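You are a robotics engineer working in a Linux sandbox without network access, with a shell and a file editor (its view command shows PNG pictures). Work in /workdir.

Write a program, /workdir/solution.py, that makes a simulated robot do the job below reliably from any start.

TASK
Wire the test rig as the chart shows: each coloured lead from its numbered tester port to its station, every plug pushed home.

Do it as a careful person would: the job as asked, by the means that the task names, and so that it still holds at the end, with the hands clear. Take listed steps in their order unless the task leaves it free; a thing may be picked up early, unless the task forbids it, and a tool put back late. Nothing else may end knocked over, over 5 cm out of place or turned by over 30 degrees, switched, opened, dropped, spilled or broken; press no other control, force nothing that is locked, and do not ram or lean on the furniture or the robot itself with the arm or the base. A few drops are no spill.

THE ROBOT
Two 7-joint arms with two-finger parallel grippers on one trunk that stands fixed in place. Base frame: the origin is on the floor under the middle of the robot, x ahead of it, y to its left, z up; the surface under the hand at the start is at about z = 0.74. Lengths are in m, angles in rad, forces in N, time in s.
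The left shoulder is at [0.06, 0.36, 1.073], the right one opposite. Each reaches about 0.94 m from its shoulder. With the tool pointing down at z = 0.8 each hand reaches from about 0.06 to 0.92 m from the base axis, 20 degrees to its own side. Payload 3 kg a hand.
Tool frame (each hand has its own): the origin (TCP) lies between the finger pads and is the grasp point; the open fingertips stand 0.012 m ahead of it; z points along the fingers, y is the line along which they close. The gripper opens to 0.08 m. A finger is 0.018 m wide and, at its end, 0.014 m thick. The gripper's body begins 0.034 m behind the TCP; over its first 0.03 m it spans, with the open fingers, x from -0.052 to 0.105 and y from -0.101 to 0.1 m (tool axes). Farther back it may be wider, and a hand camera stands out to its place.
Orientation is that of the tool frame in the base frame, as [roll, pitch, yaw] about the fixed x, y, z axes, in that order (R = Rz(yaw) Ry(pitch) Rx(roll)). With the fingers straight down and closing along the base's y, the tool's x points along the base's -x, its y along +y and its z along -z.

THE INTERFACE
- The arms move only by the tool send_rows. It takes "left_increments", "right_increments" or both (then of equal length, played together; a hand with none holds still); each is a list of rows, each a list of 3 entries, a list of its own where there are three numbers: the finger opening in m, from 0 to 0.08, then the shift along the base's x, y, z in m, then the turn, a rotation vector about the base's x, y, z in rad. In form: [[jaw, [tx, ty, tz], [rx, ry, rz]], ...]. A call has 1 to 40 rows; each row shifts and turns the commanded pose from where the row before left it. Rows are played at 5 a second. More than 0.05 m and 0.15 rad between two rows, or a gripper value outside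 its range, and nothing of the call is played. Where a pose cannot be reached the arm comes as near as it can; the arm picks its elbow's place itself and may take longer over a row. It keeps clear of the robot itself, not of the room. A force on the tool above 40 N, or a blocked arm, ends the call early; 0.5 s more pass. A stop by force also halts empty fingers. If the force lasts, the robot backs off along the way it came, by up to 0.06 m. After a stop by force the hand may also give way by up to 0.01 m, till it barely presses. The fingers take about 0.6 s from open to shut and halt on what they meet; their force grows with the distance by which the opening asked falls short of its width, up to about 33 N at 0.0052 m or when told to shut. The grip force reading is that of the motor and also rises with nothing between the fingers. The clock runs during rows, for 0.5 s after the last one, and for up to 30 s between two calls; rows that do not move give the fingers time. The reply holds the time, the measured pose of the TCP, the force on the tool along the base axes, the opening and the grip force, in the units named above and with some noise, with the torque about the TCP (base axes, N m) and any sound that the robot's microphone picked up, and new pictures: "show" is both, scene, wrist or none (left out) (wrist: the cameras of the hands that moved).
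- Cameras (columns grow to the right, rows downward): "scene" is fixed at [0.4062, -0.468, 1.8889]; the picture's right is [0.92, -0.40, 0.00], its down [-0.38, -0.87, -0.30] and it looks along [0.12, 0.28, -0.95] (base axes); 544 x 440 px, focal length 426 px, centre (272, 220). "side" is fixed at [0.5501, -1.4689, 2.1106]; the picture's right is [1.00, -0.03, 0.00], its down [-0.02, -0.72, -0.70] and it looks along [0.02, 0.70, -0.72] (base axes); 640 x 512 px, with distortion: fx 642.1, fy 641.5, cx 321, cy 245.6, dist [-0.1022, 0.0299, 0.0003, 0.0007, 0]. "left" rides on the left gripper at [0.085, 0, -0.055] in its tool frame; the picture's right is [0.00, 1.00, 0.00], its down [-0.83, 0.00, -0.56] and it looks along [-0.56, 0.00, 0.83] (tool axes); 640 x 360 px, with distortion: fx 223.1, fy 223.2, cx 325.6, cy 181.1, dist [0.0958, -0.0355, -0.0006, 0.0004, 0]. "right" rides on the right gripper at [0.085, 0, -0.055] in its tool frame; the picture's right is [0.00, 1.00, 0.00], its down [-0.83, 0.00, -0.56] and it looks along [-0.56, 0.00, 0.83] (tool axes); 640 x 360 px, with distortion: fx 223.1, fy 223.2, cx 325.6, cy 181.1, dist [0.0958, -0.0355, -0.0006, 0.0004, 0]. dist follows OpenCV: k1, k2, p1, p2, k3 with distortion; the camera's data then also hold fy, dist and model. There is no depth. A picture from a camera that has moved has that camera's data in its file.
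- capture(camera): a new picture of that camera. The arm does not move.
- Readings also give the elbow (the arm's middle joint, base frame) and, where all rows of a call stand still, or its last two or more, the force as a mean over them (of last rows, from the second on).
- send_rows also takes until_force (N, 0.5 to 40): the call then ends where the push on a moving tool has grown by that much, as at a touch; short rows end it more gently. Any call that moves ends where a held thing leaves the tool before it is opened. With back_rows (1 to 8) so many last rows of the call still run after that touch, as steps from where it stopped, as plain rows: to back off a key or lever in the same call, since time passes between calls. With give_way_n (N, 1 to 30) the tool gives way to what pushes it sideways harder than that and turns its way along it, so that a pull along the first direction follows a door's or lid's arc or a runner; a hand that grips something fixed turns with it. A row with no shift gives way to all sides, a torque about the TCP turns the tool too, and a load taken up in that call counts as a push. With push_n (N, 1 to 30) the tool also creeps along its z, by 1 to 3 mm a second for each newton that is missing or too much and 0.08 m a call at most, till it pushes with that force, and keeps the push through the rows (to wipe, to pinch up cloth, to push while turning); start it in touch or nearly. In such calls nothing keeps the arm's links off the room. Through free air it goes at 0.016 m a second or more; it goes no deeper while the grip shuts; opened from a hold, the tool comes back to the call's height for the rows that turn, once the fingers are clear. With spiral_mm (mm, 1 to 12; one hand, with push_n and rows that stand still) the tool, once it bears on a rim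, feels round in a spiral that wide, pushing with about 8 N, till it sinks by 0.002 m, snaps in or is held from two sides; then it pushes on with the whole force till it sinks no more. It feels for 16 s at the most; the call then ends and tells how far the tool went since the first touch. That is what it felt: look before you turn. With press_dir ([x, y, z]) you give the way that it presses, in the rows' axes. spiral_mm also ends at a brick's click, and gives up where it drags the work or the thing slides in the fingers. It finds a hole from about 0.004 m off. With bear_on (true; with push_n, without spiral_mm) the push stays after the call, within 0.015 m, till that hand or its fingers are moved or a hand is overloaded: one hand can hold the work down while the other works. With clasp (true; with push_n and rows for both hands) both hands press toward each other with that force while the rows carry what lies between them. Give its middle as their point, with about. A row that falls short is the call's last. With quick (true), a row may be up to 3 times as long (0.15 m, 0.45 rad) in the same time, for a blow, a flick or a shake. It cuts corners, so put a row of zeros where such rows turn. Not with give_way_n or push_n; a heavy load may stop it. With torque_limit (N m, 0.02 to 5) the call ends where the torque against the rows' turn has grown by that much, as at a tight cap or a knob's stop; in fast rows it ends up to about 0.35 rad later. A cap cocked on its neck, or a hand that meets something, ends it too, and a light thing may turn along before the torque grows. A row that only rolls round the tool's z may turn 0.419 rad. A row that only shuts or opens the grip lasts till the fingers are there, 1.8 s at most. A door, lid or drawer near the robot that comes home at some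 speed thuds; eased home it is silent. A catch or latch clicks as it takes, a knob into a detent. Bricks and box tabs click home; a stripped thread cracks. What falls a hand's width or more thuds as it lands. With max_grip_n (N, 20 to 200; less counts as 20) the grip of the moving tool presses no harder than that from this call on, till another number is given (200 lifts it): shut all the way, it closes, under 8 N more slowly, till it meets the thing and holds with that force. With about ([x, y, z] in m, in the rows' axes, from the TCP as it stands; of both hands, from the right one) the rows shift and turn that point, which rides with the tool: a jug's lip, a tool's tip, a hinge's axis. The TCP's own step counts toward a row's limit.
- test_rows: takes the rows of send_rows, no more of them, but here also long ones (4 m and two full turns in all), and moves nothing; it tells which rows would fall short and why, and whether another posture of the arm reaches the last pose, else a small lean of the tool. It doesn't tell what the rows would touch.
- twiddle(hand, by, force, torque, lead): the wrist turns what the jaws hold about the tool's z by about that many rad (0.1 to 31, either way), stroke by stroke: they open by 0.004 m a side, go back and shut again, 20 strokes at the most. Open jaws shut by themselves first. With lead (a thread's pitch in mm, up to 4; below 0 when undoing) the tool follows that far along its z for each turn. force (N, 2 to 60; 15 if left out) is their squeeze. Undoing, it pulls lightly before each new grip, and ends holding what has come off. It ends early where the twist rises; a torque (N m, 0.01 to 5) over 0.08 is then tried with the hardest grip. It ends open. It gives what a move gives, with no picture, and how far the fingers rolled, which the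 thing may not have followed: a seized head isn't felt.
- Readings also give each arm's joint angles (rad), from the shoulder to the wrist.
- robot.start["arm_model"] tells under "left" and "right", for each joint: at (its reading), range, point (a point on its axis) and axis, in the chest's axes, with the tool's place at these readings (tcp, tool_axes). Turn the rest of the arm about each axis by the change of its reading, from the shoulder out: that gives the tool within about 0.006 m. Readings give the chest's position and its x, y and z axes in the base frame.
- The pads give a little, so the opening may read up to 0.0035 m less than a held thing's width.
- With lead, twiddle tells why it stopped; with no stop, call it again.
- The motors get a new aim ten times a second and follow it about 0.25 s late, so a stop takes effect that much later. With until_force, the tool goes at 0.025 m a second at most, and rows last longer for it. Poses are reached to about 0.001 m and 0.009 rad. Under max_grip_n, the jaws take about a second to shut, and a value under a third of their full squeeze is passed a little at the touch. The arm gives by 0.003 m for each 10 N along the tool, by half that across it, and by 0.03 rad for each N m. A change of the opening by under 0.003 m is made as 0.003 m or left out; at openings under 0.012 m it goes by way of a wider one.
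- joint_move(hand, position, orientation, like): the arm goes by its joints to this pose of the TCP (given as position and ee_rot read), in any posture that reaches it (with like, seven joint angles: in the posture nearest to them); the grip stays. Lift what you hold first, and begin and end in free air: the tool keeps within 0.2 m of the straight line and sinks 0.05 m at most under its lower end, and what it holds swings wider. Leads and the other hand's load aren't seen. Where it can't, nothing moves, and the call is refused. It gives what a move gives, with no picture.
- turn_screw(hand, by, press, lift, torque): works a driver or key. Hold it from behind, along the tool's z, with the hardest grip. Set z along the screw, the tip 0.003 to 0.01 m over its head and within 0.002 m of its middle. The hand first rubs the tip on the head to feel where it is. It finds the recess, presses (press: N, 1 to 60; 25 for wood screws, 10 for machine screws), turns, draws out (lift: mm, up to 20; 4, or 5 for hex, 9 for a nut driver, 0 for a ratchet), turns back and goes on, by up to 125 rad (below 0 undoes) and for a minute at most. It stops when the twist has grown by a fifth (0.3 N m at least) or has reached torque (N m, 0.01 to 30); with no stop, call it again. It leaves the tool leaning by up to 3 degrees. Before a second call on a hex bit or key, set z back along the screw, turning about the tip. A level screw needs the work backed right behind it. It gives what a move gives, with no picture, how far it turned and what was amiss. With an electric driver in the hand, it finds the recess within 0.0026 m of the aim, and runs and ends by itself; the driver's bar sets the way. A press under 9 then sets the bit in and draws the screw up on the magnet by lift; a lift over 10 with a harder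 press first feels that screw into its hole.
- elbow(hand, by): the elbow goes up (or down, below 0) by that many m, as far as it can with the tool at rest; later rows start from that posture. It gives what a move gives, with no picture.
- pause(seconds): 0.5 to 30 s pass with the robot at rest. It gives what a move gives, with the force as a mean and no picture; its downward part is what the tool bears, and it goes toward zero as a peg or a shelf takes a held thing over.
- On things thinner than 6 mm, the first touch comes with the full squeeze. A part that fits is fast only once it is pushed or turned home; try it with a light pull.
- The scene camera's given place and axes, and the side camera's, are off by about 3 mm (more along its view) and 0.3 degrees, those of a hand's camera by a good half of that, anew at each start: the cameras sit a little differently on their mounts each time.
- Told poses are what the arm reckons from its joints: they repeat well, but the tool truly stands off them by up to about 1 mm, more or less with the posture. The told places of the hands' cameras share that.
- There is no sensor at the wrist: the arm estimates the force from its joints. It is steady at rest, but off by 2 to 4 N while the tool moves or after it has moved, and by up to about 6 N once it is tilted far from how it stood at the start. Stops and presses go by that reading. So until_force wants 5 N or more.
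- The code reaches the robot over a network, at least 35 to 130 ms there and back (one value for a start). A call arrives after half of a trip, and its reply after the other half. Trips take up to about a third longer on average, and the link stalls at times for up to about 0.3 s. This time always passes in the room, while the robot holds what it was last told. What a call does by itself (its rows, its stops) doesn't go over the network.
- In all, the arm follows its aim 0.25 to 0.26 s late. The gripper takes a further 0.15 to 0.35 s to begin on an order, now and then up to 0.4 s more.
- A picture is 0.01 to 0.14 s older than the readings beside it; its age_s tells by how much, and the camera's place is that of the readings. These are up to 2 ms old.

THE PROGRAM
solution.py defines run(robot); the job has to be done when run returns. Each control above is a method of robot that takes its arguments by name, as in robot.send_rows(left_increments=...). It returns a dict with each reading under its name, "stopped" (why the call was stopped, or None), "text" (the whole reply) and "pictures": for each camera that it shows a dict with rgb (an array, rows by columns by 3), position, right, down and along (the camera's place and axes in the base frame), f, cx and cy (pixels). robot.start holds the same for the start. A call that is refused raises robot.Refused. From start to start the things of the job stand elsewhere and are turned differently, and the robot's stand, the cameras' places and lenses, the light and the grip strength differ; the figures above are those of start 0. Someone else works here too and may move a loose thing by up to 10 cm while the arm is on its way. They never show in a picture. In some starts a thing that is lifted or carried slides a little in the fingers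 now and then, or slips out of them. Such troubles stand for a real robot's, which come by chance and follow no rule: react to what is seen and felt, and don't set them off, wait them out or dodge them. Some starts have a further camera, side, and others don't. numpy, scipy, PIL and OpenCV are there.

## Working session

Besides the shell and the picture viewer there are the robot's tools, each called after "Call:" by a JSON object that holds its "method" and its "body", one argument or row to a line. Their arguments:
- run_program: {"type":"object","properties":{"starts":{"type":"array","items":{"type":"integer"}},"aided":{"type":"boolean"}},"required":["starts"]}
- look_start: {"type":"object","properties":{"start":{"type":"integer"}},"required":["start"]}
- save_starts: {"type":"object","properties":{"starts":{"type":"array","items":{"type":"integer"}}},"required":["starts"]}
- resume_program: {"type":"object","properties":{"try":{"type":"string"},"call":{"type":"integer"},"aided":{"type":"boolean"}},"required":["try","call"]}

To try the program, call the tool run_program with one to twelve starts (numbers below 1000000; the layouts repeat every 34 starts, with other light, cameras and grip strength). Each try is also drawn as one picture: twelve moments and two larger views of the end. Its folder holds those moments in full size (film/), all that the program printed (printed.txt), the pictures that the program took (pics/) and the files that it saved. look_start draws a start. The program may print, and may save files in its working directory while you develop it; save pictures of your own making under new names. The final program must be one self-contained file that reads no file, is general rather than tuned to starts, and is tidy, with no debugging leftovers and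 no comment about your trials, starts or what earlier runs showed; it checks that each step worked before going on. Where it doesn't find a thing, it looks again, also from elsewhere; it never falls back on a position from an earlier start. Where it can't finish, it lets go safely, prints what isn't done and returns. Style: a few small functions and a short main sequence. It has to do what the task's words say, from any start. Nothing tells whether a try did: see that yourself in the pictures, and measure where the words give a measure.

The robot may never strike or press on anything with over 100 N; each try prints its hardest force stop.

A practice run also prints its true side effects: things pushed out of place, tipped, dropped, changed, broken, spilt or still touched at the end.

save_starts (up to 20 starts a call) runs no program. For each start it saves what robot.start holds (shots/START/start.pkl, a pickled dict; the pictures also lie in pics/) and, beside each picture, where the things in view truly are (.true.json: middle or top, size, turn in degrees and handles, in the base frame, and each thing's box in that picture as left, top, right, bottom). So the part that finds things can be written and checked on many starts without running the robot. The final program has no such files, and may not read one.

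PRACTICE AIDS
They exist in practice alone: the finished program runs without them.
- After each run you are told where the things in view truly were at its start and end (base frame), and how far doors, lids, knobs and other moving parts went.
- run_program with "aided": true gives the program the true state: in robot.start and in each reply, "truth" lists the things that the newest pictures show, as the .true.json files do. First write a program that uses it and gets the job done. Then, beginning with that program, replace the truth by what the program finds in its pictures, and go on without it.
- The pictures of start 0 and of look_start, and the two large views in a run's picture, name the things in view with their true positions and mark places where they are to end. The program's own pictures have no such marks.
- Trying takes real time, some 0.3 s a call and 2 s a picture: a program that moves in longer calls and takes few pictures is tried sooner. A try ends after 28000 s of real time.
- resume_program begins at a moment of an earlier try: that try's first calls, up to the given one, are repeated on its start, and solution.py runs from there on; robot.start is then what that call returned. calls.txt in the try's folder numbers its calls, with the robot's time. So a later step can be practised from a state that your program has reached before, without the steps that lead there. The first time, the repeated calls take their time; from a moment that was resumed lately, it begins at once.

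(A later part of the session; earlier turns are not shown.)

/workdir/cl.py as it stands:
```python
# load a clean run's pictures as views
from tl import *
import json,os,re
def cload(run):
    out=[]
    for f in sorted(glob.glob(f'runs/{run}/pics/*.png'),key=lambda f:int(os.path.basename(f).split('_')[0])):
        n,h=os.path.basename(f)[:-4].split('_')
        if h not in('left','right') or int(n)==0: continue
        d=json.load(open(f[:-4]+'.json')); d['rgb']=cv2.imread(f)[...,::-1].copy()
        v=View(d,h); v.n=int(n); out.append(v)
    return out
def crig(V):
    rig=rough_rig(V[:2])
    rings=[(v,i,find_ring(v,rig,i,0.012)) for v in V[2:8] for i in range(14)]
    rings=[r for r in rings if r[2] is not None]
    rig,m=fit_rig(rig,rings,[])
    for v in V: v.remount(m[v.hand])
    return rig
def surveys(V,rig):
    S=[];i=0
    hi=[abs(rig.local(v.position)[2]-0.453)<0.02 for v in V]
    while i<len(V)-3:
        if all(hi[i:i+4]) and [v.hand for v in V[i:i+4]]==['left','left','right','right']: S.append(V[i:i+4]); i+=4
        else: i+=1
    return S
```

```bash
cd /workdir; sed -n 830,1210p solution.py
```

```text
        if arm.reply["stopped"] or shortfalls[-1] < -0.004 or force >= PUSH_FORCES[outcome]:
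            break
    arm.rest(1, -force / ARM_STIFFNESS * rig.inward)
    return "home" if "snap" in arm.heard else outcome


def push_home(arm, rig, seated):
    """Push the held plug in, wiggling it if it jams; it snaps a little before its stop, so one more push follows."""
    arm.heard = ""
    arm.rest(2)
    idle = arm.force()
    outcome = push(arm, rig, seated, idle)
    for up in WIGGLES:
        if outcome == "jammed":
            arm.rest(1, up * UP)
            outcome = push(arm, rig, seated, idle)
    return push(arm, rig, seated, idle) if outcome == "home" else outcome


def insert(arm, rig, seated):
    """Put the held plug in, trying around the hole if the pin meets the rim; tells whether it is home."""
    if not holds_plug(arm):
        raise Trouble("the plug has slipped on the way")
    arm.go(shifted(seated, -0.025), step=0.02)
    for left, up in HOLE_SEARCH:
        arm.settle(shifted(seated, -0.013, up) + pose(left * rig.left, 0, 0))
        outcome = push_home(arm, rig, seated)
        if outcome == "home":
            let_go(arm, SOCKET_GAP)
            arm.move(shifted(arm.pose, -0.02, 0.02), step=0.015)
            return True
        arm.move(shifted(arm.pose, -0.006 if outcome == "rim" else -0.02), step=0.004)
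        if outcome != "rim":
            break
    arm.move(shifted(seated, -0.1, 0.05), step=0.02)
    if not holds_plug(arm):
        raise Trouble("the plug has slipped at the socket")
    return False


def pull_plug(arm, rig, index, back=0.001):
    """Take a plug in its socket, `back` behind the grasp that put it in, and draw it out."""
    seated = seated_pose(rig, index)
    grasp = shifted(seated, -back)
    arm.jaw = SOCKET_GAP
    arm.go(shifted(grasp, -0.08, 0.16), shifted(grasp, -0.005, 0.045))
    take_hold(arm, grasp, PLUG_WIDTHS)
    arm.picked_at = skimming(rig.point(0.24, np.clip(SOCKETS[index], -0.2, 0.2)), rig.yaw, 0)
    arm.go(shifted(seated, -0.03), step=0.002)


def reseat(arm, rig, index):
    """Draw out a plug that is not home, and put it in anew."""
    pull_plug(arm, rig, index, 0.003)
    return insert(arm, rig, seated_pose(rig, index))


# ---- Choosing the next step

# Points on the hand's outline, in the tool frame.
HAND = np.vstack([grid([-0.025, 0.025], np.linspace(-0.1, 0.1, 9), [-0.034, -0.1]),
                  grid([-0.009, 0.009], [-0.027, 0.027], [0.012, -0.01]),
                  grid([-0.052], [-0.016, 0.016], [-0.046, -0.082]),
                  grid([0.105], [-0.025, 0.025], [-0.047, -0.09]),
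                  grid([-0.05, 0.06], [-0.06, 0.06], [-0.15])])
# Two parts of the bench: where wired leads will hang, and where the free end of a half-wired lead lands.
FRONT = (MAP_OUT < 0.17) & (MAP_ALONG > STATIONS.min() - 0.06) & (MAP_ALONG < STATIONS.max() + 0.06)
LANDING = np.hypot((MAP_OUT - 0.26) / 0.08, (MAP_ALONG + 0.02) / 0.14) < 1
RAKE_LIMIT = 0.023  # the leaning hand comes no closer to the rig's face
RAKES = 16
EASY_REACH = 0.89  # farther from its shoulder an arm is too stretched to push straight


class Job:
    """What is known of the rig and of the work done so far; `tried` lists grasps by colour, rakes under None."""

    def __init__(self, arms, rig, wiring):
        self.arms, self.rig, self.wiring = arms, rig, wiring
        self.seated = set()
        self.tried = {colour: [] for colour in (None, *wiring)}
        self.laid, self.restarts = dict.fromkeys(wiring, 0), dict.fromkeys(wiring, 0)
        self.random = np.random.default_rng(0)

    def open_sockets(self, colour):
        """The sockets that this lead still has to go into, the station first."""
        return [index for index in self.wiring[colour] if index not in self.seated]

    def unfinished(self):
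        return [colour for colour in self.wiring if self.open_sockets(colour)]

    def arm_for(self, colour):
        return next(arm for arm in self.arms if arm.side * SOCKETS[self.wiring[colour][0]] > 0)

    def arms_at(self, colour, index):
        """The arms for one socket of a lead: the lead's own, and before it the other if that is less stretched."""
        own, socket = self.arm_for(colour), self.rig.socket(index)
        reach = {arm: max(np.linalg.norm(socket - arm.shoulder), EASY_REACH) for arm in self.arms}
        return [arm for arm in self.arms if reach[arm] < reach[own]] + [own]

    def hand_fits(self, grasp):
        """Whether the hand stays clear of the rig and its plugs, there and in the close look before."""
        points = np.vstack([at[:3] + HAND @ orientation(at).T for at in (grasp, overlook(grasp))])
        out, along, up = self.rig.local(points)
        blocked = (out < 0.008) & (up < 0.19) & (along > STATIONS.min() - 0.045) & (along < STATIONS.max() + 0.045)
        for index in self.seated:
            blocked |= (out < 0.065) & (up < 0.06) & (abs(along - SOCKETS[index]) < 0.022)
        return not blocked.any()

    def doubt(self, colour, grasp):
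        """How often a grasp near this one has been tried since the lead last moved."""
        return sum(np.linalg.norm(grasp[:2] - spot[:2]) < 0.015 for spot in self.tried[colour])


def finger_room(bench, room, grasp, gap):
    """How far the fingers, open by `gap`, stay from other leads when they come down."""
    ahead, aside = grid(np.linspace(-0.009, 0.012, 6), np.linspace(-1, 1, 15) * (gap / 2 + 0.013)).T[..., None]
    forward = heading(grasp[3])
    return bench.lookup(room, grasp[:3] + ahead * forward + aside * np.cross(UP, forward)).min()


def lies_in(bench, colour, zone):
    return (cv2.blur(bench.layer(colour), (3, 3))[zone] > 0.6).sum() > 40


def landing(job, bench, colour):
    """Where to hang a lead so that its free plug lands in the open on the way to the station; and the room there."""
    rig, arm, station = job.rig, job.arm_for(colour), job.rig.socket(job.wiring[colour][0])
    slants = np.radians(np.arange(24, 57, 4))
    ways = -heading(rig.yaw + arm.side * slants)
    room = bench.lookup(bench.room(colour), station + np.array([0.34, 0.36, 0.38])[:, None, None] * ways).min(0)
    tops = station + 0.33 * ways + (HANG - SOCKET_Z) * UP
    merit = np.minimum(room, 0.05) - 0.03 * abs(slants - 0.7) - (np.linalg.norm(tops - arm.shoulder, axis=1) > 0.73)
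    best = np.argmax(merit + (0.005 + 0.02 * job.restarts[colour]) * job.random.random(len(slants)))
    return pose(tops[best], rig.yaw + arm.side * slants[best], 0.2), room[best]


def plug_options(job, bench, colours):
    """The loose plugs of these leads that leave room for the hand, with arm and grasp, the handiest first."""
    options = []
    for colour in colours:
        arms, room = job.arms_at(colour, job.open_sockets(colour)[0]), bench.room(colour)
        for plug, arm in product(bench.plugs[colour], arms):
            grasp = plug_grasp(arm, plug)
            camera = shifted(grasp, -0.103)[:2]
            hemmed = any(np.linalg.norm(p.centre[:2] - camera) < 0.035 for ps in bench.plugs.values() for p in ps)
            spare = finger_room(bench, room, grasp, PLUG_GAP)
            if spare > 0.0005 and not hemmed and job.hand_fits(grasp) and job.doubt(colour, grasp) < 2:
                cost = job.rig.local(plug.centre)[0] - 20 * min(spare, 0.006) + job.doubt(colour, grasp)
                cost += 0.02 * abs(grasp[3] + arm.side) + job.restarts[colour] + 0.5 * arms.index(arm)
                options.append((cost, plug, arm, grasp))
    return [option[1:] for option in sorted(options, key=lambda option: option[0])]


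def swing(grasp, arrival):
    """The low way from the bench to a socket, for a plug whose lead is plugged in at the other end."""
    return [shifted(grasp, 0, 0.03), shifted(grasp, -0.04, 0.09, 0.15), shifted(arrival, -0.06, 0.03, 0.15), arrival]


def plug_in(job, bench, colours, room_wanted=0.0):
    """Put one loose plug of these leads into its socket, if one can be grasped; tells whether it was tried."""
    for plug, arm, grasp in plug_options(job, bench, colours):
        colour, rig = plug.colour, job.rig
        index, *other = job.open_sockets(colour)
        hang, room = landing(job, bench, colour)
        way_on = way_up(grasp) if other else swing(grasp, stand_off(seated_pose(rig, index)))
        if room < room_wanted or not arm.reaches(*way_in(grasp), *way_on):
            continue
        job.tried[colour].append(grasp)
        seated = seated_pose(rig, index, pick_plug(arm, rig, plug))
        if other:
            lift_lead(arm)
            lower_lead(arm, hang, stand_off(seated))
        else:
            arm.go(*swing(arm.pose, stand_off(seated)), step=0.025)
        if insert(arm, rig, seated):
            job.seated.add(index)
            job.tried[colour].clear()
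        elif other:
            carry_to_lane(job, bench, colour, arm)
        else:
            put_back(arm)
        return True
    return False


def best_lanes(job, bench, colour, arm):
    """Strokes (hang, end) along which the arm can lay a lead in the open, within reach of the arm that plugs it."""
    rig, own = job.rig, arm is job.arm_for(colour)
    way = arm.side if own else -arm.side
    lanes = grid(np.arange(0.22, 0.405, 0.01), np.arange(-0.06, 0.2, 0.04) if own else np.arange(-0.26, -0.13, 0.04))
    spots = np.array([-0.06, -0.04, -0.02, 0, 0.06, 0.12, 0.18, 0.24, 0.3, 0.32, 0.34, 0.36])
    points = rig.point(lanes[:, :1], way * (lanes[:, 1:] + spots))
    room = bench.room(colour)
    crowding = np.clip(1 - bench.lookup(room, points) / 0.045, 0, 1) ** 2
    tangled = min((bench.lookup(room, bench.cord(colour)[0]) < 0.008).sum() / 100, 1)
    cost = (crowding + 0.5 * bench.lookup(LANDING.astype(float), points)).mean(1)
    cost += 2 * np.maximum(abs(lanes[:, 0] - 0.31) - 0.05, 0) + 0.03 * job.random.random(len(lanes))
    cost += 10 * tangled * np.maximum(lanes[:, 0] - 0.32, 0)  # a lead that comes along must not land at the edge
    yaw = rig.yaw + way * np.pi / 2
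    return [(pose(rig.point(out, way * start, HANG), yaw, 0), pose(rig.point(out, way * (start + 0.34), 0.026), yaw, 0))
            for out, start in lanes[np.argsort(cost)[:6]]]


def carry_to_lane(job, bench, colour, arm):
    """Lift the held lead and lay it in the open."""
    job.laid[colour] += 1
    lift_lead(arm)
    job.tried[colour].clear()
    lanes = best_lanes(job, bench, colour, arm)
    lower_lead(arm, *next((lane for lane in lanes if arm.reaches(*lane)), lanes[0]))
    let_go(arm)


def pinches(job, bench, colour):
    """Places to pinch a lead as (cost, colour, point, yaw, gap); free ones at or near a plug cost least."""
    plugs, room = bench.plugs[colour], bench.room(colour)
    spots = [(plug.centre, plug.yaw, PLUG_GAP, 0.0) for plug in plugs]
    points, yaws = bench.cord(colour)
    for point, yaw in zip(points[::4], yaws[::4]):
        plug = min(plugs, key=lambda p: np.linalg.norm(p.centre - point), default=None)
        way = plug.centre - point if plug else 0.15 * job.rig.inward
        if np.linalg.norm(way) > 0.035:
            spots.append((point, yaw + np.pi * (way @ heading(yaw) < 0), CORD_GAP, np.linalg.norm(way)))
    for point, yaw, gap, distance in spots:
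        grasp = skimming(point, yaw, 0)
        if job.hand_fits(grasp):
            spare = finger_room(bench, room, grasp, gap)
            cost = 3 * distance - 40 * min(spare, 0.006) + 2 * (spare < 0.0005) + (distance > 0.1)
            yield cost + job.doubt(colour, grasp) + 0.2 * job.laid[colour], colour, point, yaw, gap


def lay_out(job, bench, colours, limit=np.inf):
    """Pinch one of these leads and lay it in the open, if that costs less than `limit`; tells whether it was tried."""
    tested = []
    choices = [pinch for colour in colours for pinch in pinches(job, bench, colour)]
    for cost, colour, point, yaw, gap in sorted(choices, key=lambda pinch: pinch[0]):
        if cost > limit or len(tested) > 10 or any(np.linalg.norm(point - spot) < 0.02 for spot in tested):
            continue
        tested.append(point)
        for arm in sorted(job.arms, key=lambda a: a is not job.arm_for(colour)):
            grasp = skimming(point, arm.facing(yaw), 0)
            if np.linalg.norm(point - arm.shoulder) < 0.86 and arm.reaches(*way_in(grasp), *way_up(grasp)):
                job.tried[colour].append(grasp)
                pinch_lead(arm, job.rig, colour, grasp, gap)
                carry_to_lane(job, bench, colour, arm)
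                return True
    return False


def start_over(job, bench, colour):
    """Unplug a lead whose free plug cannot be grasped, and lay it in the open again."""
    arm, (index,) = job.arm_for(colour), job.seated.intersection(job.wiring[colour])
    job.restarts[colour] += 1
    if inspect_socket(arm, job.rig, index) == np.inf:
        job.seated.remove(index)
    else:
        pull_plug(arm, job.rig, index)
        job.seated.remove(index)
        carry_to_lane(job, bench, colour, arm)
    return True


def rake_strokes(job, bench, cord):
    """Strokes that start behind a cord, given as (out, along); first near its middle, where a fingertip fits."""
    middle, room = np.median(cord[:, 1]), bench.room(None)
    spots = []
    for (out, along), back in product(cord[::3], (0.016, 0.03)):
        spot = (max(out - back, RAKE_LIMIT), along)
        start = rake_stroke(job.rig, *spot)[0]
        cramped = 30 * max(spot[0] + 0.012 - out, 0) - 20 * min(finger_room(bench, room, start, 0), 0.004)
        spots.append((abs(along - middle) + cramped + 0.1 * job.doubt(None, start), spot))
    return [rake_stroke(job.rig, *spot) for _, spot in sorted(spots)[:30:5]]


def sweep_strokes(job, cord):
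    """Strokes that push a plug along the rig's face, so that its cord buckles outward; the outer plug first."""
    strokes = []
    for way in (1, -1) if cord[:, 1].mean() > 0 else (-1, 1):
        out, along = cord[np.argmax(way * cord[:, 1])]
        start, end = (rake_stroke(job.rig, max(out - 0.004, RAKE_LIMIT), along + way * run) for run in (0.04, -0.13))
        strokes.append([start[0], *end])
    return sorted(strokes, key=lambda stroke: job.doubt(None, stroke[0]))


def rake_out(job, bench, colours):
    """Rake the lead that lies closest to the rig; if it hugs the face, every other stroke is a sweep."""
    cords = [np.array(job.rig.local(bench.cord(colour)[0])[:2]).T for colour in colours]
    cord = min(cords, key=lambda c: c[:, 0].mean())
    strokes = rake_strokes(job, bench, cord)
    if strokes and np.percentile(cord[:, 0], 90) < 0.04 and len(job.tried[None]) % 2:
        strokes = sweep_strokes(job, cord) + strokes
    for stroke in strokes:
        for arm in sorted(job.arms, key=lambda a: np.linalg.norm(a.shoulder - stroke[0][:3])):
            if arm.reaches(*rake_approach(stroke[0]), *stroke, *way_out(stroke[-1])):
                job.tried[None].append(stroke[0])
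                rake(arm, stroke)
                return True
    return False


def work_on(job, bench, colours):
    """Take the most useful next step on these unfinished leads; tells whether there was one."""
    begun = [colour for colour in colours if len(job.open_sockets(colour)) == 1]
    if begun:
        return plug_in(job, bench, begun) or start_over(job, bench, begun[0])
    in_front, in_landing = ([c for c in colours if job.laid[c] < 3 and lies_in(bench, c, zone)]
                            for zone in (FRONT, LANDING))
    rakes = len(job.tried[None])
    if in_front and not job.seated and rakes < RAKES:
        if lay_out(job, bench, in_front, 0.9 if rakes < 6 else np.inf) or rake_out(job, bench, in_front):
            return True
    willing = [colour for colour in colours if job.restarts[colour] < 2]
    return (plug_in(job, bench, in_front, 0.03) or lay_out(job, bench, in_front)
            or plug_in(job, bench, willing, 0.03) or lay_out(job, bench, in_landing, 0.9)
            or plug_in(job, bench, colours) or lay_out(job, bench, colours))


# ---- Main sequence

STEPS = 80
VIEW_SHIFTS = (0, -0.08, 0.04, 0.08)  # where to look from after so many looks that gave no step


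def attempt(job, action, *arguments):
    """Run one step; whatever comes of it, end with empty hands and parked arms."""
    try:
        done = action(*arguments)
    except (Trouble, job.arms[0].robot.Refused) as trouble:
        print(f"Trying anew: {trouble}")
        done = True
    for arm in job.arms:
        if arm.picked_at is not None:
            put_back(arm)
        if np.linalg.norm(arm.pose - arm.home) > 0.05:
            withdraw(arm)
    return done


def check_plugs(job, arm):
    """Look at every plug that this arm serves, and reseat any that stick out; gives the leads still amiss."""
    colours = {index: colour for colour, sockets in job.wiring.items() for index in sockets
               if job.arms_at(colour, index)[0] is arm}
    gaps = {index: inspect_socket(arm, job.rig, index) for index in colours}
    limit = min(np.median(list(gaps.values())), 0.003) + 0.002  # a camera's blur and mount add alike to all its gaps
    for index in colours:
        if limit < gaps[index] < np.inf:
            attempt(job, reseat, arm, job.rig, index)
            gaps[index] = inspect_socket(arm, job.rig, index)
        if gaps[index] == np.inf:
            job.seated.remove(index)
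    return {colours[index] for index in colours if gaps[index] > limit}


def wire(job):
    """Look, take one step, look again, till every lead is in; gives the leads that are not."""
    stuck = 0
    for _ in range(STEPS):
        if not job.unfinished():
            amiss = [colour for arm in job.arms for colour in check_plugs(job, arm)]
            if not job.unfinished():
                return amiss
        bench = BenchMap(survey(job.arms, job.rig, VIEW_SHIFTS[stuck]), job.rig)
        stuck = 0 if attempt(job, work_on, job, bench, job.unfinished()) else stuck + 1
        if stuck == len(VIEW_SHIFTS):
            break
    return job.unfinished()


def run(robot):
    arms = [Arm(robot, "left"), Arm(robot, "right")]
    try:
        rig = find_rig(arms)
        wiring = read_chart(arms, rig)
    except Trouble as trouble:
        print(f"Not done, no lead is wired: {trouble}")
        return
    amiss = wire(Job(arms, rig, wiring))
    print(f"Not done: the leads {', '.join(amiss)}" if amiss else "All leads are wired as the chart shows.")
```

```bash
cd /workdir; cp solution.py solution_v10.py; rm -rf src_v10; cp -r src src_v10; md5sum solution.py
```

```text
e87e2915433f057acc216e436c10f9d7  solution.py
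```

Call:
{"method": "run_program", "body": {
  "starts": [800,801,802,803,804,805,806,807,808,809,810,811]
}}

```text
start 800: the program ran to its end; ended at 1951 s after 1126 calls; force stops 0; side effects: none; picture: runs/050_start800/film.png
truly, at the start (base frame, m): red lead middle [0.419, -0.318, 0.743]; red plug middle [0.471, -0.133, 0.747], turned -10.0 degrees; red plug middle [0.366, -0.502, 0.747], turned 158.0 degrees; white lead middle [0.555, -0.381, 0.743]; white plug middle [0.566, -0.189, 0.747], turned 0.0 degrees; white plug middle [0.542, -0.572, 0.747], turned 168.0 degrees; blue lead middle [0.633, 0.071, 0.744]; blue plug middle [0.689, 0.253, 0.747], turned -22.0 degrees; blue plug middle [0.586, -0.114, 0.747], turned -14.0 degrees; green lead middle [0.636, -0.306, 0.743]; green plug middle [0.657, -0.115, 0.747], turned -2.0 degrees; green plug middle [0.614, -0.496, 0.747], turned 165.0 degrees; orange lead middle [0.657, -0.436, 0.743]; orange plug middle [0.677, -0.246, 0.747], turned -3.0 degrees; orange plug middle [0.635, -0.627, 0.747], turned 166.0 degrees; yellow lead middle [0.651, 0.17, 0.745]
truly, at the end (base frame, m): red lead middle [0.615, 0.057, 0.759]; red plug middle [0.709, -0.02, 0.781], turned 97.0 degrees; red plug middle [0.71, 0.12, 0.78], turned -1.0 degrees; white lead middle [0.635, 0.068, 0.758]; white plug middle [0.71, -0.06, 0.779], turned 84.0 degrees; white plug middle [0.71, 0.19, 0.78], turned -90.0 degrees; blue lead middle [0.616, -0.028, 0.756]; blue plug middle [0.71, 0.05, 0.781], turned 135.0 degrees; blue plug middle [0.71, -0.1, 0.781], turned -79.0 degrees; green lead middle [0.635, -0.271, 0.761]; green plug middle [0.71, -0.14, 0.78], turned 88.0 degrees; green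 plug middle [0.71, -0.4, 0.78], turned -128.0 degrees; orange lead middle [0.616, -0.26, 0.756]; orange plug middle [0.71, -0.33, 0.78], turned 55.0 degrees; orange plug middle [0.71, -0.18, 0.78], turned 92.0 degrees; yellow lead middle [0.632, -0.347, 0.757]
All leads are wired as the chart shows.

start 801: the program ran to its end; ended at 1704 s after 991 calls; force stops 0; side effects: none; picture: runs/050_start801/film.png
truly, at the start (base frame, m): red lead middle [0.517, -0.309, 0.743]; red plug middle [0.461, -0.126, 0.747], turned 26.0 degrees; red plug middle [0.573, -0.493, 0.747], turned -169.0 degrees; white lead middle [0.458, -0.145, 0.745]; white plug middle [0.487, 0.045, 0.747], turned 41.0 degrees; white plug middle [0.413, -0.332, 0.747], turned 164.0 degrees; blue lead middle [0.589, 0.162, 0.743]; blue plug middle [0.651, 0.343, 0.747], turned -120.0 degrees; blue plug middle [0.527, -0.02, 0.747], turned -24.0 degrees; green lead middle [0.527, -0.145, 0.743]; green plug middle [0.461, 0.028, 0.748], turned -126.0 degrees; green plug middle [0.534, -0.334, 0.747], turned -8.0 degrees; orange lead middle [0.68, -0.237, 0.743]; orange plug middle [0.674, -0.045, 0.747], turned 5.0 degrees; orange plug middle [0.685, -0.428, 0.747], turned 174.0 degrees; yellow lead middle [0.429, 0.169, 0.743]
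truly, at the end (base frame, m): red lead middle [0.615, 0.202, 0.755]; red plug middle [0.71, 0.27, 0.78], turned 127.0 degrees; red plug middle [0.71, 0.13, 0.78], turned -67.0 degrees; white lead middle [0.633, 0.217, 0.761]; white plug middle [0.71, 0.09, 0.78], turned 91.0 degrees; white plug middle [0.71, 0.34, 0.78], turned -95.0 degrees; blue lead middle [0.614, 0.133, 0.763]; blue plug middle [0.71, 0.2, 0.78], turned -87.0 degrees; blue plug middle [0.71, 0.05, 0.78], turned 137.0 degrees; green lead middle [0.636, -0.122, 0.761]; green plug middle [0.71, 0.01, 0.78], turned 120.0 degrees; green plug middle [0.71, -0.25, 0.78], turned -82.0 degrees; orange lead middle [0.616, -0.108, 0.755]; orange plug middle [0.71, -0.18, 0.78], turned -90.0 degrees; orange plug middle [0.71, -0.03, 0.78], turned 91.0 degrees; yellow lead middle [0.632, -0.197, 0.758]
All leads are wired as the chart shows.

start 802: the program ran to its end; ended at 1771 s after 1049 calls; force stops 0; side effects: none; picture: runs/050_start802/film.png
truly, at the start (base frame, m): red lead middle [0.451, -0.372, 0.743]; red plug middle [0.387, -0.191, 0.747], turned 25.0 degrees; red plug middle [0.514, -0.553, 0.747], turned -167.0 degrees; white lead middle [0.524, -0.372, 0.743]; white plug middle [0.491, -0.183, 0.747], turned 14.0 degrees; white plug middle [0.557, -0.561, 0.747], turned -178.0 degrees; blue lead middle [0.695, 0.112, 0.743]; blue plug middle [0.697, 0.304, 0.747], turned 6.0 degrees; blue plug middle [0.69, -0.079, 0.747], turned 167.0 degrees; green lead middle [0.677, -0.447, 0.743]; green plug middle [0.678, -0.255, 0.747], turned 4.0 degrees; green plug middle [0.676, -0.638, 0.747], turned 171.0 degrees; orange lead middle [0.65, -0.332, 0.743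]; orange plug middle [0.655, -0.14, 0.747], turned 2.0 degrees; orange plug middle [0.644, -0.524, 0.747], turned 171.0 degrees; yellow lead middle [0.502, 0.083, 0.743]
truly, at the end (base frame, m): red lead middle [0.614, 0.052, 0.757]; red plug middle [0.71, 0.12, 0.78], turned 117.0 degrees; red plug middle [0.71, -0.02, 0.78], turned -82.0 degrees; white lead middle [0.633, 0.065, 0.758]; white plug middle [0.71, 0.19, 0.78], turned 131.0 degrees; white plug middle [0.71, -0.06, 0.779], turned -107.0 degrees; blue lead middle [0.616, -0.021, 0.756]; blue plug middle [0.71, -0.101, 0.78], turned 92.0 degrees; blue plug middle [0.71, 0.05, 0.78], turned -127.0 degrees; green lead middle [0.632, -0.272, 0.765]; green plug middle [0.71, -0.14, 0.781], turned -128.0 degrees; green plug middle [0.71, -0.4, 0.78], turned -79.0 degrees; orange lead middle [0.614, -0.253, 0.758]; orange plug middle [0.71, -0.33, 0.78], turned -88.0 degrees; orange plug middle [0.71, -0.18, 0.78], turned 48.0 degrees; yellow lead middle [0.633, -0.347, 0.758]
All leads are wired as the chart shows.

start 803: the program ran to its end; ended at 1801 s after 1044 calls; force stops 0; side effects: none; picture: runs/050_start803/film.png
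truly, at the start (base frame, m): red lead middle [0.479, -0.313, 0.743]; red plug middle [0.462, -0.122, 0.747], turned 11.0 degrees; red plug middle [0.494, -0.504, 0.747], turned 179.0 degrees; white lead middle [0.535, -0.292, 0.743]; white plug middle [0.531, -0.1, 0.747], turned 5.0 degrees; white plug middle [0.538, -0.483, 0.747], turned 173.0 degrees; blue lead middle [0.607, 0.281, 0.743]; blue plug middle [0.617, 0.472, 0.747], turned 4.0 degrees; blue plug middle [0.595, 0.09, 0.747], turned 165.0 degrees; green lead middle [0.597, -0.257, 0.743]; green plug middle [0.611, -0.065, 0.747], turned 0.0 degrees; green plug middle [0.581, -0.448, 0.747], turned 167.0 degrees; orange lead middle [0.662, -0.247, 0.743]; orange plug middle [0.659, -0.055, 0.747], turned 4.0 degrees; orange plug middle [0.665, -0.439, 0.747], turned 174.0 degrees; yellow lead middle [0.514, 0.209, 0.743]
truly, at the end (base frame, m): red lead middle [0.614, 0.154, 0.758]; red plug middle [0.71, 0.08, 0.78], turned 90.0 degrees; red plug middle [0.71, 0.22, 0.78], turned -159.0 degrees; white lead middle [0.633, 0.165, 0.757]; white plug middle [0.71, 0.29, 0.78], turned 51.0 degrees; white plug middle [0.71, 0.04, 0.78], turned -90.0 degrees; blue lead middle [0.615, 0.077, 0.756]; blue plug middle [0.71, 0.15, 0.78], turned -106.0 degrees; blue plug middle [0.71, 0.0, 0.78], turned -90.0 degrees; green lead middle [0.634, -0.172, 0.764]; green plug middle [0.71, -0.04, 0.78], turned -92.0 degrees; green plug middle [0.71, -0.3, 0.78], turned 17.0 degrees; orange lead middle [0.615, -0.159, 0.757]; orange plug middle [0.71, -0.23, 0.78], turned -19.0 degrees; orange plug middle [0.71, -0.08, 0.78], turned 103.0 degrees; yellow lead middle [0.634, -0.248, 0.76]
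All leads are wired as the chart shows.

start 804: the program ran to its end; ended at 2220 s after 1324 calls; force stops 0; side effects: none; picture: runs/050_start804/film.png
truly, at the start (base frame, m): red lead middle [0.571, -0.46, 0.743]; red plug middle [0.578, -0.269, 0.747], turned 4.0 degrees; red plug middle [0.563, -0.652, 0.747], turned 172.0 degrees; white lead middle [0.625, -0.449, 0.743]; white plug middle [0.616, -0.258, 0.747], turned 6.0 degrees; white plug middle [0.632, -0.641, 0.747], turned 174.0 degrees; blue lead middle [0.517, 0.019, 0.743]; blue plug middle [0.507, 0.211, 0.747], turned 10.0 degrees; blue plug middle [0.526, -0.172, 0.747], turned 171.0 degrees; green lead middle [0.733, -0.302, 0.743]; green plug middle [0.722, -0.111, 0.747], turned 7.0 degrees; green plug middle [0.744, -0.494, 0.747], turned 6.0 degrees; orange lead middle [0.719, -0.409, 0.743]; orange plug middle [0.7, -0.218, 0.747], turned 20.0 degrees; orange plug middle [0.754, -0.598, 0.747], turned -176.0 degrees; yellow lead middle [0.591, 0.042, 0.743]
truly, at the end (base frame, m): red lead middle [0.666, 0.052, 0.756]; red plug middle [0.76, -0.021, 0.78], turned 96.0 degrees; red plug middle [0.76, 0.12, 0.78], turned -77.0 degrees; white lead middle [0.681, 0.066, 0.761]; white plug middle [0.76, 0.189, 0.78], turned 117.0 degrees; white plug middle [0.76, -0.06, 0.78], turned -91.0 degrees; blue lead middle [0.665, -0.02, 0.759]; blue plug middle [0.76, -0.1, 0.78], turned 90.0 degrees; blue plug middle [0.76, 0.05, 0.78], turned -87.0 degrees; green lead middle [0.688, -0.274, 0.758]; green plug middle [0.76, -0.4, 0.78], turned 110.0 degrees; green plug middle [0.76, -0.14, 0.78], turned 89.0 degrees; orange lead middle [0.664, -0.261,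 0.76]; orange plug middle [0.76, -0.33, 0.78], turned 86.0 degrees; orange plug middle [0.76, -0.18, 0.78], turned -83.0 degrees; yellow lead middle [0.686, -0.35, 0.757]
All leads are wired as the chart shows.

start 805: the program ran to its end; ended at 1838 s after 1066 calls; force stops 0; side effects: none; picture: runs/050_start805/film.png
truly, at the start (base frame, m): red lead middle [0.502, -0.209, 0.743]; red plug middle [0.486, -0.018, 0.747], turned 10.0 degrees; red plug middle [0.518, -0.4, 0.747], turned 179.0 degrees; white lead middle [0.586, -0.408, 0.744]; white plug middle [0.569, -0.219, 0.747], turned -166.0 degrees; white plug middle [0.598, -0.599, 0.747], turned -174.0 degrees; blue lead middle [0.685, 0.173, 0.743]; blue plug middle [0.701, 0.364, 0.747], turned 0.0 degrees; blue plug middle [0.668, -0.018, 0.747], turned 168.0 degrees; green lead middle [0.569, -0.3, 0.743]; green plug middle [0.536, -0.111, 0.747], turned 41.0 degrees; green plug middle [0.601, -0.489, 0.747], turned 22.0 degrees; orange lead middle [0.67, -0.284, 0.743]; orange plug middle [0.669, -0.092, 0.747], turned 4.0 degrees; orange plug middle [0.67, -0.476, 0.747], turned 173.0 degrees; yellow lead middle [0.633, 0.075, 0.743]
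truly, at the end (base frame, m): red lead middle [0.615, 0.1, 0.756]; red plug middle [0.71, 0.17, 0.781], turned 174.0 degrees; red plug middle [0.71, 0.03, 0.78], turned -139.0 degrees; white lead middle [0.633, 0.116, 0.763]; white plug middle [0.71, -0.01, 0.78], turned 96.0 degrees; white plug middle [0.71, 0.24, 0.78], turned 80.0 degrees; blue lead middle [0.615, 0.029, 0.761]; blue plug middle [0.71, -0.05, 0.78], turned 92.0 degrees; blue plug middle [0.71, 0.1, 0.781], turned -57.0 degrees; green lead middle [0.636, -0.222, 0.764]; green plug middle [0.71, -0.35, 0.78], turned -93.0 degrees; green plug middle [0.71, -0.09, 0.78], turned 89.0 degrees; orange lead middle [0.615, -0.209, 0.757]; orange plug middle [0.71, -0.28, 0.78], turned -101.0 degrees; orange plug middle [0.71, -0.13, 0.78], turned 94.0 degrees; yellow lead middle [0.635, -0.298, 0.757]
All leads are wired as the chart shows.

start 806: the program ran to its end; ended at 2576 s after 1467 calls; force stops 0; side effects: none; picture: runs/050_start806/film.png
truly, at the start (base frame, m): red lead middle [0.496, -0.354, 0.743]; red plug middle [0.468, -0.164, 0.747], turned 14.0 degrees; red plug middle [0.523, -0.544, 0.747], turned -178.0 degrees; white lead middle [0.642, -0.5, 0.743]; white plug middle [0.636, -0.308, 0.747], turned 5.0 degrees; white plug middle [0.646, -0.692, 0.747], turned 173.0 degrees; blue lead middle [0.632, 0.068, 0.743]; blue plug middle [0.632, 0.26, 0.747], turned 7.0 degrees; blue plug middle [0.63, -0.124, 0.747], turned 168.0 degrees; green lead middle [0.749, -0.435, 0.749]; green plug middle [0.732, -0.25, 0.747], turned 177.0 degrees; green plug middle [0.736, -0.621, 0.747], turned -15.0 degrees; orange lead middle [0.756, -0.5, 0.748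]; orange plug middle [0.76, -0.311, 0.747], turned -175.0 degrees; orange plug middle [0.736, -0.688, 0.747], turned -6.0 degrees; yellow lead middle [0.607, 0.141, 0.743]
truly, at the end (base frame, m): red lead middle [0.664, 0.005, 0.758]; red plug middle [0.76, -0.07, 0.78], turned 92.0 degrees; red plug middle [0.76, 0.07, 0.78], turned 18.0 degrees; white lead middle [0.684, 0.014, 0.756]; white plug middle [0.76, 0.14, 0.78], turned 81.0 degrees; white plug middle [0.76, -0.11, 0.78], turned -90.0 degrees; blue lead middle [0.665, -0.068, 0.758]; blue plug middle [0.759, -0.15, 0.781], turned 94.0 degrees; blue plug middle [0.76, 0.0, 0.78], turned 85.0 degrees; green lead middle [0.697, -0.318, 0.759]; green plug middle [0.76, -0.45, 0.78], turned -90.0 degrees; green plug middle [0.76, -0.19, 0.78], turned -90.0 degrees; orange lead middle [0.666, -0.307, 0.756]; orange plug middle [0.76, -0.23, 0.78], turned -91.0 degrees; orange plug middle [0.76, -0.38, 0.781], turned -85.0 degrees; yellow lead middle [0.684, -0.397, 0.756]
Trying anew: the plug has slipped at the socket
Trying anew: the arm fell short
All leads are wired as the chart shows.

start 807: the program ran to its end; ended at 1790 s after 1021 calls; force stops 0; side effects: none; picture: runs/050_start807/film.png
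truly, at the start (base frame, m): red lead middle [0.424, -0.184, 0.743]; red plug middle [0.453, 0.005, 0.747], turned -3.0 degrees; red plug middle [0.394, -0.374, 0.747], turned 165.0 degrees; white lead middle [0.48, -0.261, 0.743]; white plug middle [0.528, -0.075, 0.747], turned -11.0 degrees; white plug middle [0.431, -0.446, 0.747], turned 157.0 degrees; blue lead middle [0.63, 0.269, 0.743]; blue plug middle [0.585, 0.454, 0.747], turned 24.0 degrees; blue plug middle [0.705, 0.095, 0.747], turned -162.0 degrees; green lead middle [0.684, -0.368, 0.743]; green plug middle [0.674, -0.176, 0.747], turned 7.0 degrees; green plug middle [0.692, -0.559, 0.747], turned 174.0 degrees; orange lead middle [0.606, -0.247, 0.743]; orange plug middle [0.581, -0.057, 0.747], turned 11.0 degrees; orange plug middle [0.63, -0.437, 0.747], turned -180.0 degrees; yellow lead middle [0.464, 0.092, 0.743]
truly, at the end (base frame, m): red lead middle [0.614, 0.155, 0.758]; red plug middle [0.71, 0.08, 0.78], turned 90.0 degrees; red plug middle [0.71, 0.22, 0.78], turned -53.0 degrees; white lead middle [0.632, 0.165, 0.757]; white plug middle [0.71, 0.29, 0.779], turned 1.0 degrees; white plug middle [0.71, 0.04, 0.78], turned -90.0 degrees; blue lead middle [0.615, 0.08, 0.758]; blue plug middle [0.71, 0.0, 0.78], turned 94.0 degrees; blue plug middle [0.71, 0.15, 0.78], turned 136.0 degrees; green lead middle [0.635, -0.173, 0.761]; green plug middle [0.71, -0.04, 0.78], turned -90.0 degrees; green plug middle [0.71, -0.3, 0.78], turned -76.0 degrees; orange lead middle [0.615, -0.163, 0.757]; orange plug middle [0.71, -0.08, 0.781], turned -93.0 degrees; orange plug middle [0.71, -0.23, 0.78], turned -75.0 degrees; yellow lead middle [0.634, -0.249, 0.758]
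All leads are wired as the chart shows.

start 808: the program ran to its end; ended at 1614 s after 946 calls; force stops 0; side effects: none; picture: runs/050_start808/film.png
truly, at the start (base frame, m): red lead middle [0.411, -0.153, 0.743]; red plug middle [0.407, 0.039, 0.747], turned 145.0 degrees; red plug middle [0.413, -0.345, 0.747], turned 176.0 degrees; white lead middle [0.659, -0.389, 0.743]; white plug middle [0.667, -0.197, 0.747], turned 11.0 degrees; white plug middle [0.665, -0.581, 0.747], turned 169.0 degrees; blue lead middle [0.627, 0.282, 0.743]; blue plug middle [0.682, 0.465, 0.747], turned -10.0 degrees; blue plug middle [0.57, 0.099, 0.747], turned 151.0 degrees; green lead middle [0.6, -0.285, 0.743]; green plug middle [0.596, -0.093, 0.747], turned 5.0 degrees; green plug middle [0.603, -0.477, 0.747], turned 175.0 degrees; orange lead middle [0.642, -0.26, 0.743]; orange plug middle [0.673, -0.069, 0.747], turned 2.0 degrees; orange plug middle [0.661, -0.452, 0.747], turned -28.0 degrees; yellow lead middle [0.425, 0.088, 0.743]
truly, at the end (base frame, m): red lead middle [0.615, 0.153, 0.758]; red plug middle [0.709, 0.08, 0.781], turned 128.0 degrees; red plug middle [0.71, 0.22, 0.78], turned -30.0 degrees; white lead middle [0.632, 0.164, 0.763]; white plug middle [0.71, 0.04, 0.78], turned 4.0 degrees; white plug middle [0.71, 0.29, 0.78], turned -130.0 degrees; blue lead middle [0.615, 0.075, 0.758]; blue plug middle [0.71, 0.15, 0.78], turned 128.0 degrees; blue plug middle [0.71, 0.0, 0.78], turned -90.0 degrees; green lead middle [0.634, -0.174, 0.764]; green plug middle [0.71, -0.04, 0.78], turned -92.0 degrees; green plug middle [0.71, -0.3, 0.78], turned 62.0 degrees; orange lead middle [0.614, -0.156, 0.755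]; orange plug middle [0.71, -0.08, 0.78], turned -94.0 degrees; orange plug middle [0.71, -0.23, 0.78], turned -87.0 degrees; yellow lead middle [0.634, -0.246, 0.76]
All leads are wired as the chart shows.

start 809: the program ran to its end; ended at 1770 s after 1038 calls; force stops 0; side effects: none; picture: runs/050_start809/film.png
truly, at the start (base frame, m): red lead middle [0.477, -0.147, 0.743]; red plug middle [0.425, 0.038, 0.747], turned 21.0 degrees; red plug middle [0.528, -0.332, 0.747], turned -170.0 degrees; white lead middle [0.545, -0.271, 0.743]; white plug middle [0.535, -0.079, 0.747], turned 7.0 degrees; white plug middle [0.554, -0.462, 0.747], turned 174.0 degrees; blue lead middle [0.664, 0.259, 0.743]; blue plug middle [0.66, 0.451, 0.747], turned 8.0 degrees; blue plug middle [0.667, 0.068, 0.747], turned 169.0 degrees; green lead middle [0.705, -0.314, 0.743]; green plug middle [0.694, -0.122, 0.747], turned 7.0 degrees; green plug middle [0.715, -0.505, 0.747], turned 175.0 degrees; orange lead middle [0.602, -0.223, 0.743]; orange plug middle [0.576, -0.033, 0.747], turned 11.0 degrees; orange plug middle [0.627, -0.413, 0.747], turned -180.0 degrees; yellow lead middle [0.501, 0.18, 0.743]
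truly, at the end (base frame, m): red lead middle [0.615, 0.203, 0.757]; red plug middle [0.71, 0.13, 0.78], turned 96.0 degrees; red plug middle [0.71, 0.27, 0.78], turned -43.0 degrees; white lead middle [0.634, 0.216, 0.761]; white plug middle [0.71, 0.09, 0.779], turned 86.0 degrees; white plug middle [0.71, 0.34, 0.78], turned -97.0 degrees; blue lead middle [0.615, 0.129, 0.758]; blue plug middle [0.71, 0.05, 0.78], turned 94.0 degrees; blue plug middle [0.71, 0.2, 0.78], turned -113.0 degrees; green lead middle [0.635, -0.121, 0.759]; green plug middle [0.71, 0.01, 0.78], turned 95.0 degrees; green plug middle [0.71, -0.25, 0.78], turned -68.0 degrees; orange lead middle [0.615, -0.111, 0.757]; orange plug middle [0.71, -0.03, 0.78], turned -88.0 degrees; orange plug middle [0.71, -0.18, 0.781], turned -57.0 degrees; yellow lead middle [0.632, -0.197, 0.756]
Trying anew: stopped in row 2 (right hand): the held thing left the tool; the commanded pose is now the measured one
All leads are wired as the chart shows.

start 810: the program ran to its end; ended at 1899 s after 1125 calls; force stops 0; side effects: none; picture: runs/050_start810/film.png
truly, at the start (base frame, m): red lead middle [0.457, -0.339, 0.743]; red plug middle [0.479, -0.149, 0.747], turned -1.0 degrees; red plug middle [0.434, -0.53, 0.747], turned 167.0 degrees; white lead middle [0.522, -0.336, 0.743]; white plug middle [0.566, -0.149, 0.747], turned -10.0 degrees; white plug middle [0.476, -0.522, 0.747], turned 158.0 degrees; blue lead middle [0.566, 0.146, 0.743]; blue plug middle [0.565, 0.337, 0.747], turned 7.0 degrees; blue plug middle [0.566, -0.046, 0.747], turned 168.0 degrees; green lead middle [0.68, -0.287, 0.743]; green plug middle [0.666, -0.095, 0.747], turned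 8.0 degrees; green plug middle [0.692, -0.478, 0.747], turned 175.0 degrees; orange lead middle [0.616, -0.368, 0.743]; orange plug middle [0.611, -0.177, 0.747], turned 5.0 degrees; orange plug middle [0.62, -0.56, 0.747], turned 174.0 degrees; yellow lead middle [0.468, 0.108, 0.743]
truly, at the end (base frame, m): red lead middle [0.614, 0.049, 0.758]; red plug middle [0.71, 0.12, 0.78], turned -65.0 degrees; red plug middle [0.71, -0.02, 0.78], turned 70.0 degrees; white lead middle [0.633, 0.066, 0.757]; white plug middle [0.71, 0.19, 0.78], turned 122.0 degrees; white plug middle [0.71, -0.06, 0.78], turned -91.0 degrees; blue lead middle [0.616, -0.021, 0.758]; blue plug middle [0.71, -0.1, 0.78], turned 96.0 degrees; blue plug middle [0.71, 0.05, 0.78], turned -99.0 degrees; green lead middle [0.634, -0.273, 0.763]; green plug middle [0.71, -0.14, 0.78], turned -90.0 degrees; green plug middle [0.71, -0.4, 0.78], turned 90.0 degrees; orange lead middle [0.616, -0.258, 0.758]; orange plug middle [0.71, -0.33, 0.78], turned -111.0 degrees; orange plug middle [0.71, -0.18, 0.78], turned -108.0 degrees; yellow lead middle [0.636, -0.347, 0.757]
All leads are wired as the chart shows.

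start 811: the program ran to its end; ended at 1927 s after 1067 calls; force stops 0; side effects: none; picture: runs/050_start811/film.png
truly, at the start (base frame, m): red lead middle [0.437, -0.264, 0.743]; red plug middle [0.394, -0.077, 0.747], turned 18.0 degrees; red plug middle [0.478, -0.451, 0.747], turned -173.0 degrees; white lead middle [0.612, -0.462, 0.743]; white plug middle [0.573, -0.274, 0.747], turned 74.0 degrees; white plug middle [0.661, -0.648, 0.747], turned 31.0 degrees; blue lead middle [0.502, 0.03, 0.744]; blue plug middle [0.563, 0.209, 0.747], turned 168.0 degrees; blue plug middle [0.475, -0.154, 0.747], turned 6.0 degrees; green lead middle [0.596, -0.316, 0.743]; green plug middle [0.565, -0.127, 0.747], turned 14.0 degrees; green plug middle [0.625, -0.506, 0.747], turned -177.0 degrees; orange lead middle [0.662, -0.357, 0.743]; orange plug middle [0.649, -0.166, 0.747], turned 7.0 degrees; orange plug middle [0.673, -0.549, 0.747], turned 176.0 degrees; yellow lead middle [0.519, 0.055, 0.743]
truly, at the end (base frame, m): red lead middle [0.615, 0.051, 0.757]; red plug middle [0.71, 0.12, 0.78], turned 155.0 degrees; red plug middle [0.71, -0.02, 0.78], turned -84.0 degrees; white lead middle [0.632, 0.067, 0.758]; white plug middle [0.71, 0.19, 0.78], turned 78.0 degrees; white plug middle [0.71, -0.06, 0.78], turned -89.0 degrees; blue lead middle [0.616, -0.02, 0.757]; blue plug middle [0.71, -0.1, 0.78], turned 93.0 degrees; blue plug middle [0.71, 0.05, 0.78], turned -83.0 degrees; green lead middle [0.635, -0.273, 0.766]; green plug middle [0.71, -0.4, 0.78], turned -90.0 degrees; green plug middle [0.71, -0.14, 0.781], turned 85.0 degrees; orange lead middle [0.615, -0.266, 0.759]; orange plug middle [0.71, -0.33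, 0.78], turned -111.0 degrees; orange plug middle [0.71, -0.18, 0.78], turned 87.0 degrees; yellow lead middle [0.635, -0.349, 0.758]
Trying anew: the arm fell short
All leads are wired as the chart shows.
```

```bash
cd /workdir; cat t21.py; python t21.py $(cd runs; ls -d 050_*); python -c "
from PIL import Image; print(Image.open('v/a.png').size)"; ls runs/050_start806; cat runs/050_start806/printed.txt | head -20
```

```text
# close-ups of the last check picture of every socket, from a clean run's pics; sockets left to right
from cl import *
import sys
rows=[]
for run in sys.argv[1:]:
    V=cload(run); rig=crig(V); ims=[]; gaps=[]
    for i in np.argsort(-SOCKETS):
        c=[v for v in V if abs(rig.local(v.position)[1]-SOCKETS[i])<0.008 and abs(rig.local(v.position)[2]-0.224)<0.012 and abs(rig.local(v.position)[0]-0.147)<0.012]
        if not c: ims.append(np.zeros((150,110,3),np.uint8)); continue
        v=c[-1]; o,a=np.mgrid[-0.012:0.048:0.0004,0.022:-0.022:-0.0004]
        im=v.sample(v.rgb,rig.point(o,SOCKETS[i]+a,SOCKET_Z+BODY_R)).copy()[:150,:110]; g=plug_gap(v,rig,i); gaps.append(g*1e3)
        cv2.putText(im,'%.1f'%(g*1e3),(2,145),0,.4,(255,255,0)); ims.append(im)
    im=np.hstack(ims); cv2.putText(im,run[9:],(2,14),0,.5,(255,0,255),2); rows.append(im); print(run,np.round(gaps,1))
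cv2.imwrite('v/a.png',np.vstack(rows)[...,::-1])
050_start800 [-1.8  1.8  2.2  1.8  2.2  2.   0.8  1.6  1.8  0.6  1.8  0.8  2.4  3. ]
050_start801 [-0.2 -0.2 -0.  -0.6 -0.8 -1.4 -1.2 -0.4 -1.  -1.8 -1.  -3.  -1.4 -1.8]
050_start802 [ 2.4  2.4  2.6  2.   2.4  1.6  1.   2.   1.8 -0.   1.8  0.6  1.8  1.8]
050_start803 [1.2 1.2 1.  0.8 1.  0.6 0.2 0.6 0.6 0.6 1.2 0.6 0.6 1.4]
050_start804 [1.2 2.  2.  1.6 2.  1.  0.8 1.2 1.2 0.8 1.6 1.2 1.8 1.6]
050_start805 [-0.8 -0.4 -0.2 -0.4 -0.4 -0.6 -1.8 -0.8 -0.8 -1.  -0.6 -0.8 -0.2  0.2]
050_start806 [1.4 2.4 1.6 1.6 1.2 1.2 1.4 2.4 2.  2.  2.  2.8 2.4 2.6]
050_start807 [ 1.8  1.   1.4  0.8  1.   0.4  0.4  1.2  0.8  0.4  0.8  0.6  1.  -0. ]
050_start808 [ 2.   1.4  1.2  2.   1.8  0.4 -0.6  0.4  0.2 -0.8  0.8  0.4  0.6 -0. ]
050_start809 [ 0.6  0.6  0.8  0.8  0.8 -0.  -0.4 -0.   0.2 -1.2  0.2 -0.4 -0.  -0.2]
050_start810 [ 0.2  0.6  0.4  0.2  0.4 -1.  -2.2 -1.6 -1.2 -2.2 -1.2 -1.4 -0.8 -0.6]
050_start811 [ 1.   1.4  0.8  1.4  1.2 -0.  -0.2  0.6  0.6 -0.8  1.   0.4  0.6  0.8]
(1540, 1800)
calls.txt
film
film.png
pics
printed.txt
solution.py
Trying anew: the plug has slipped at the socket
Trying anew: the arm fell short
All leads are wired as the chart shows.
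```

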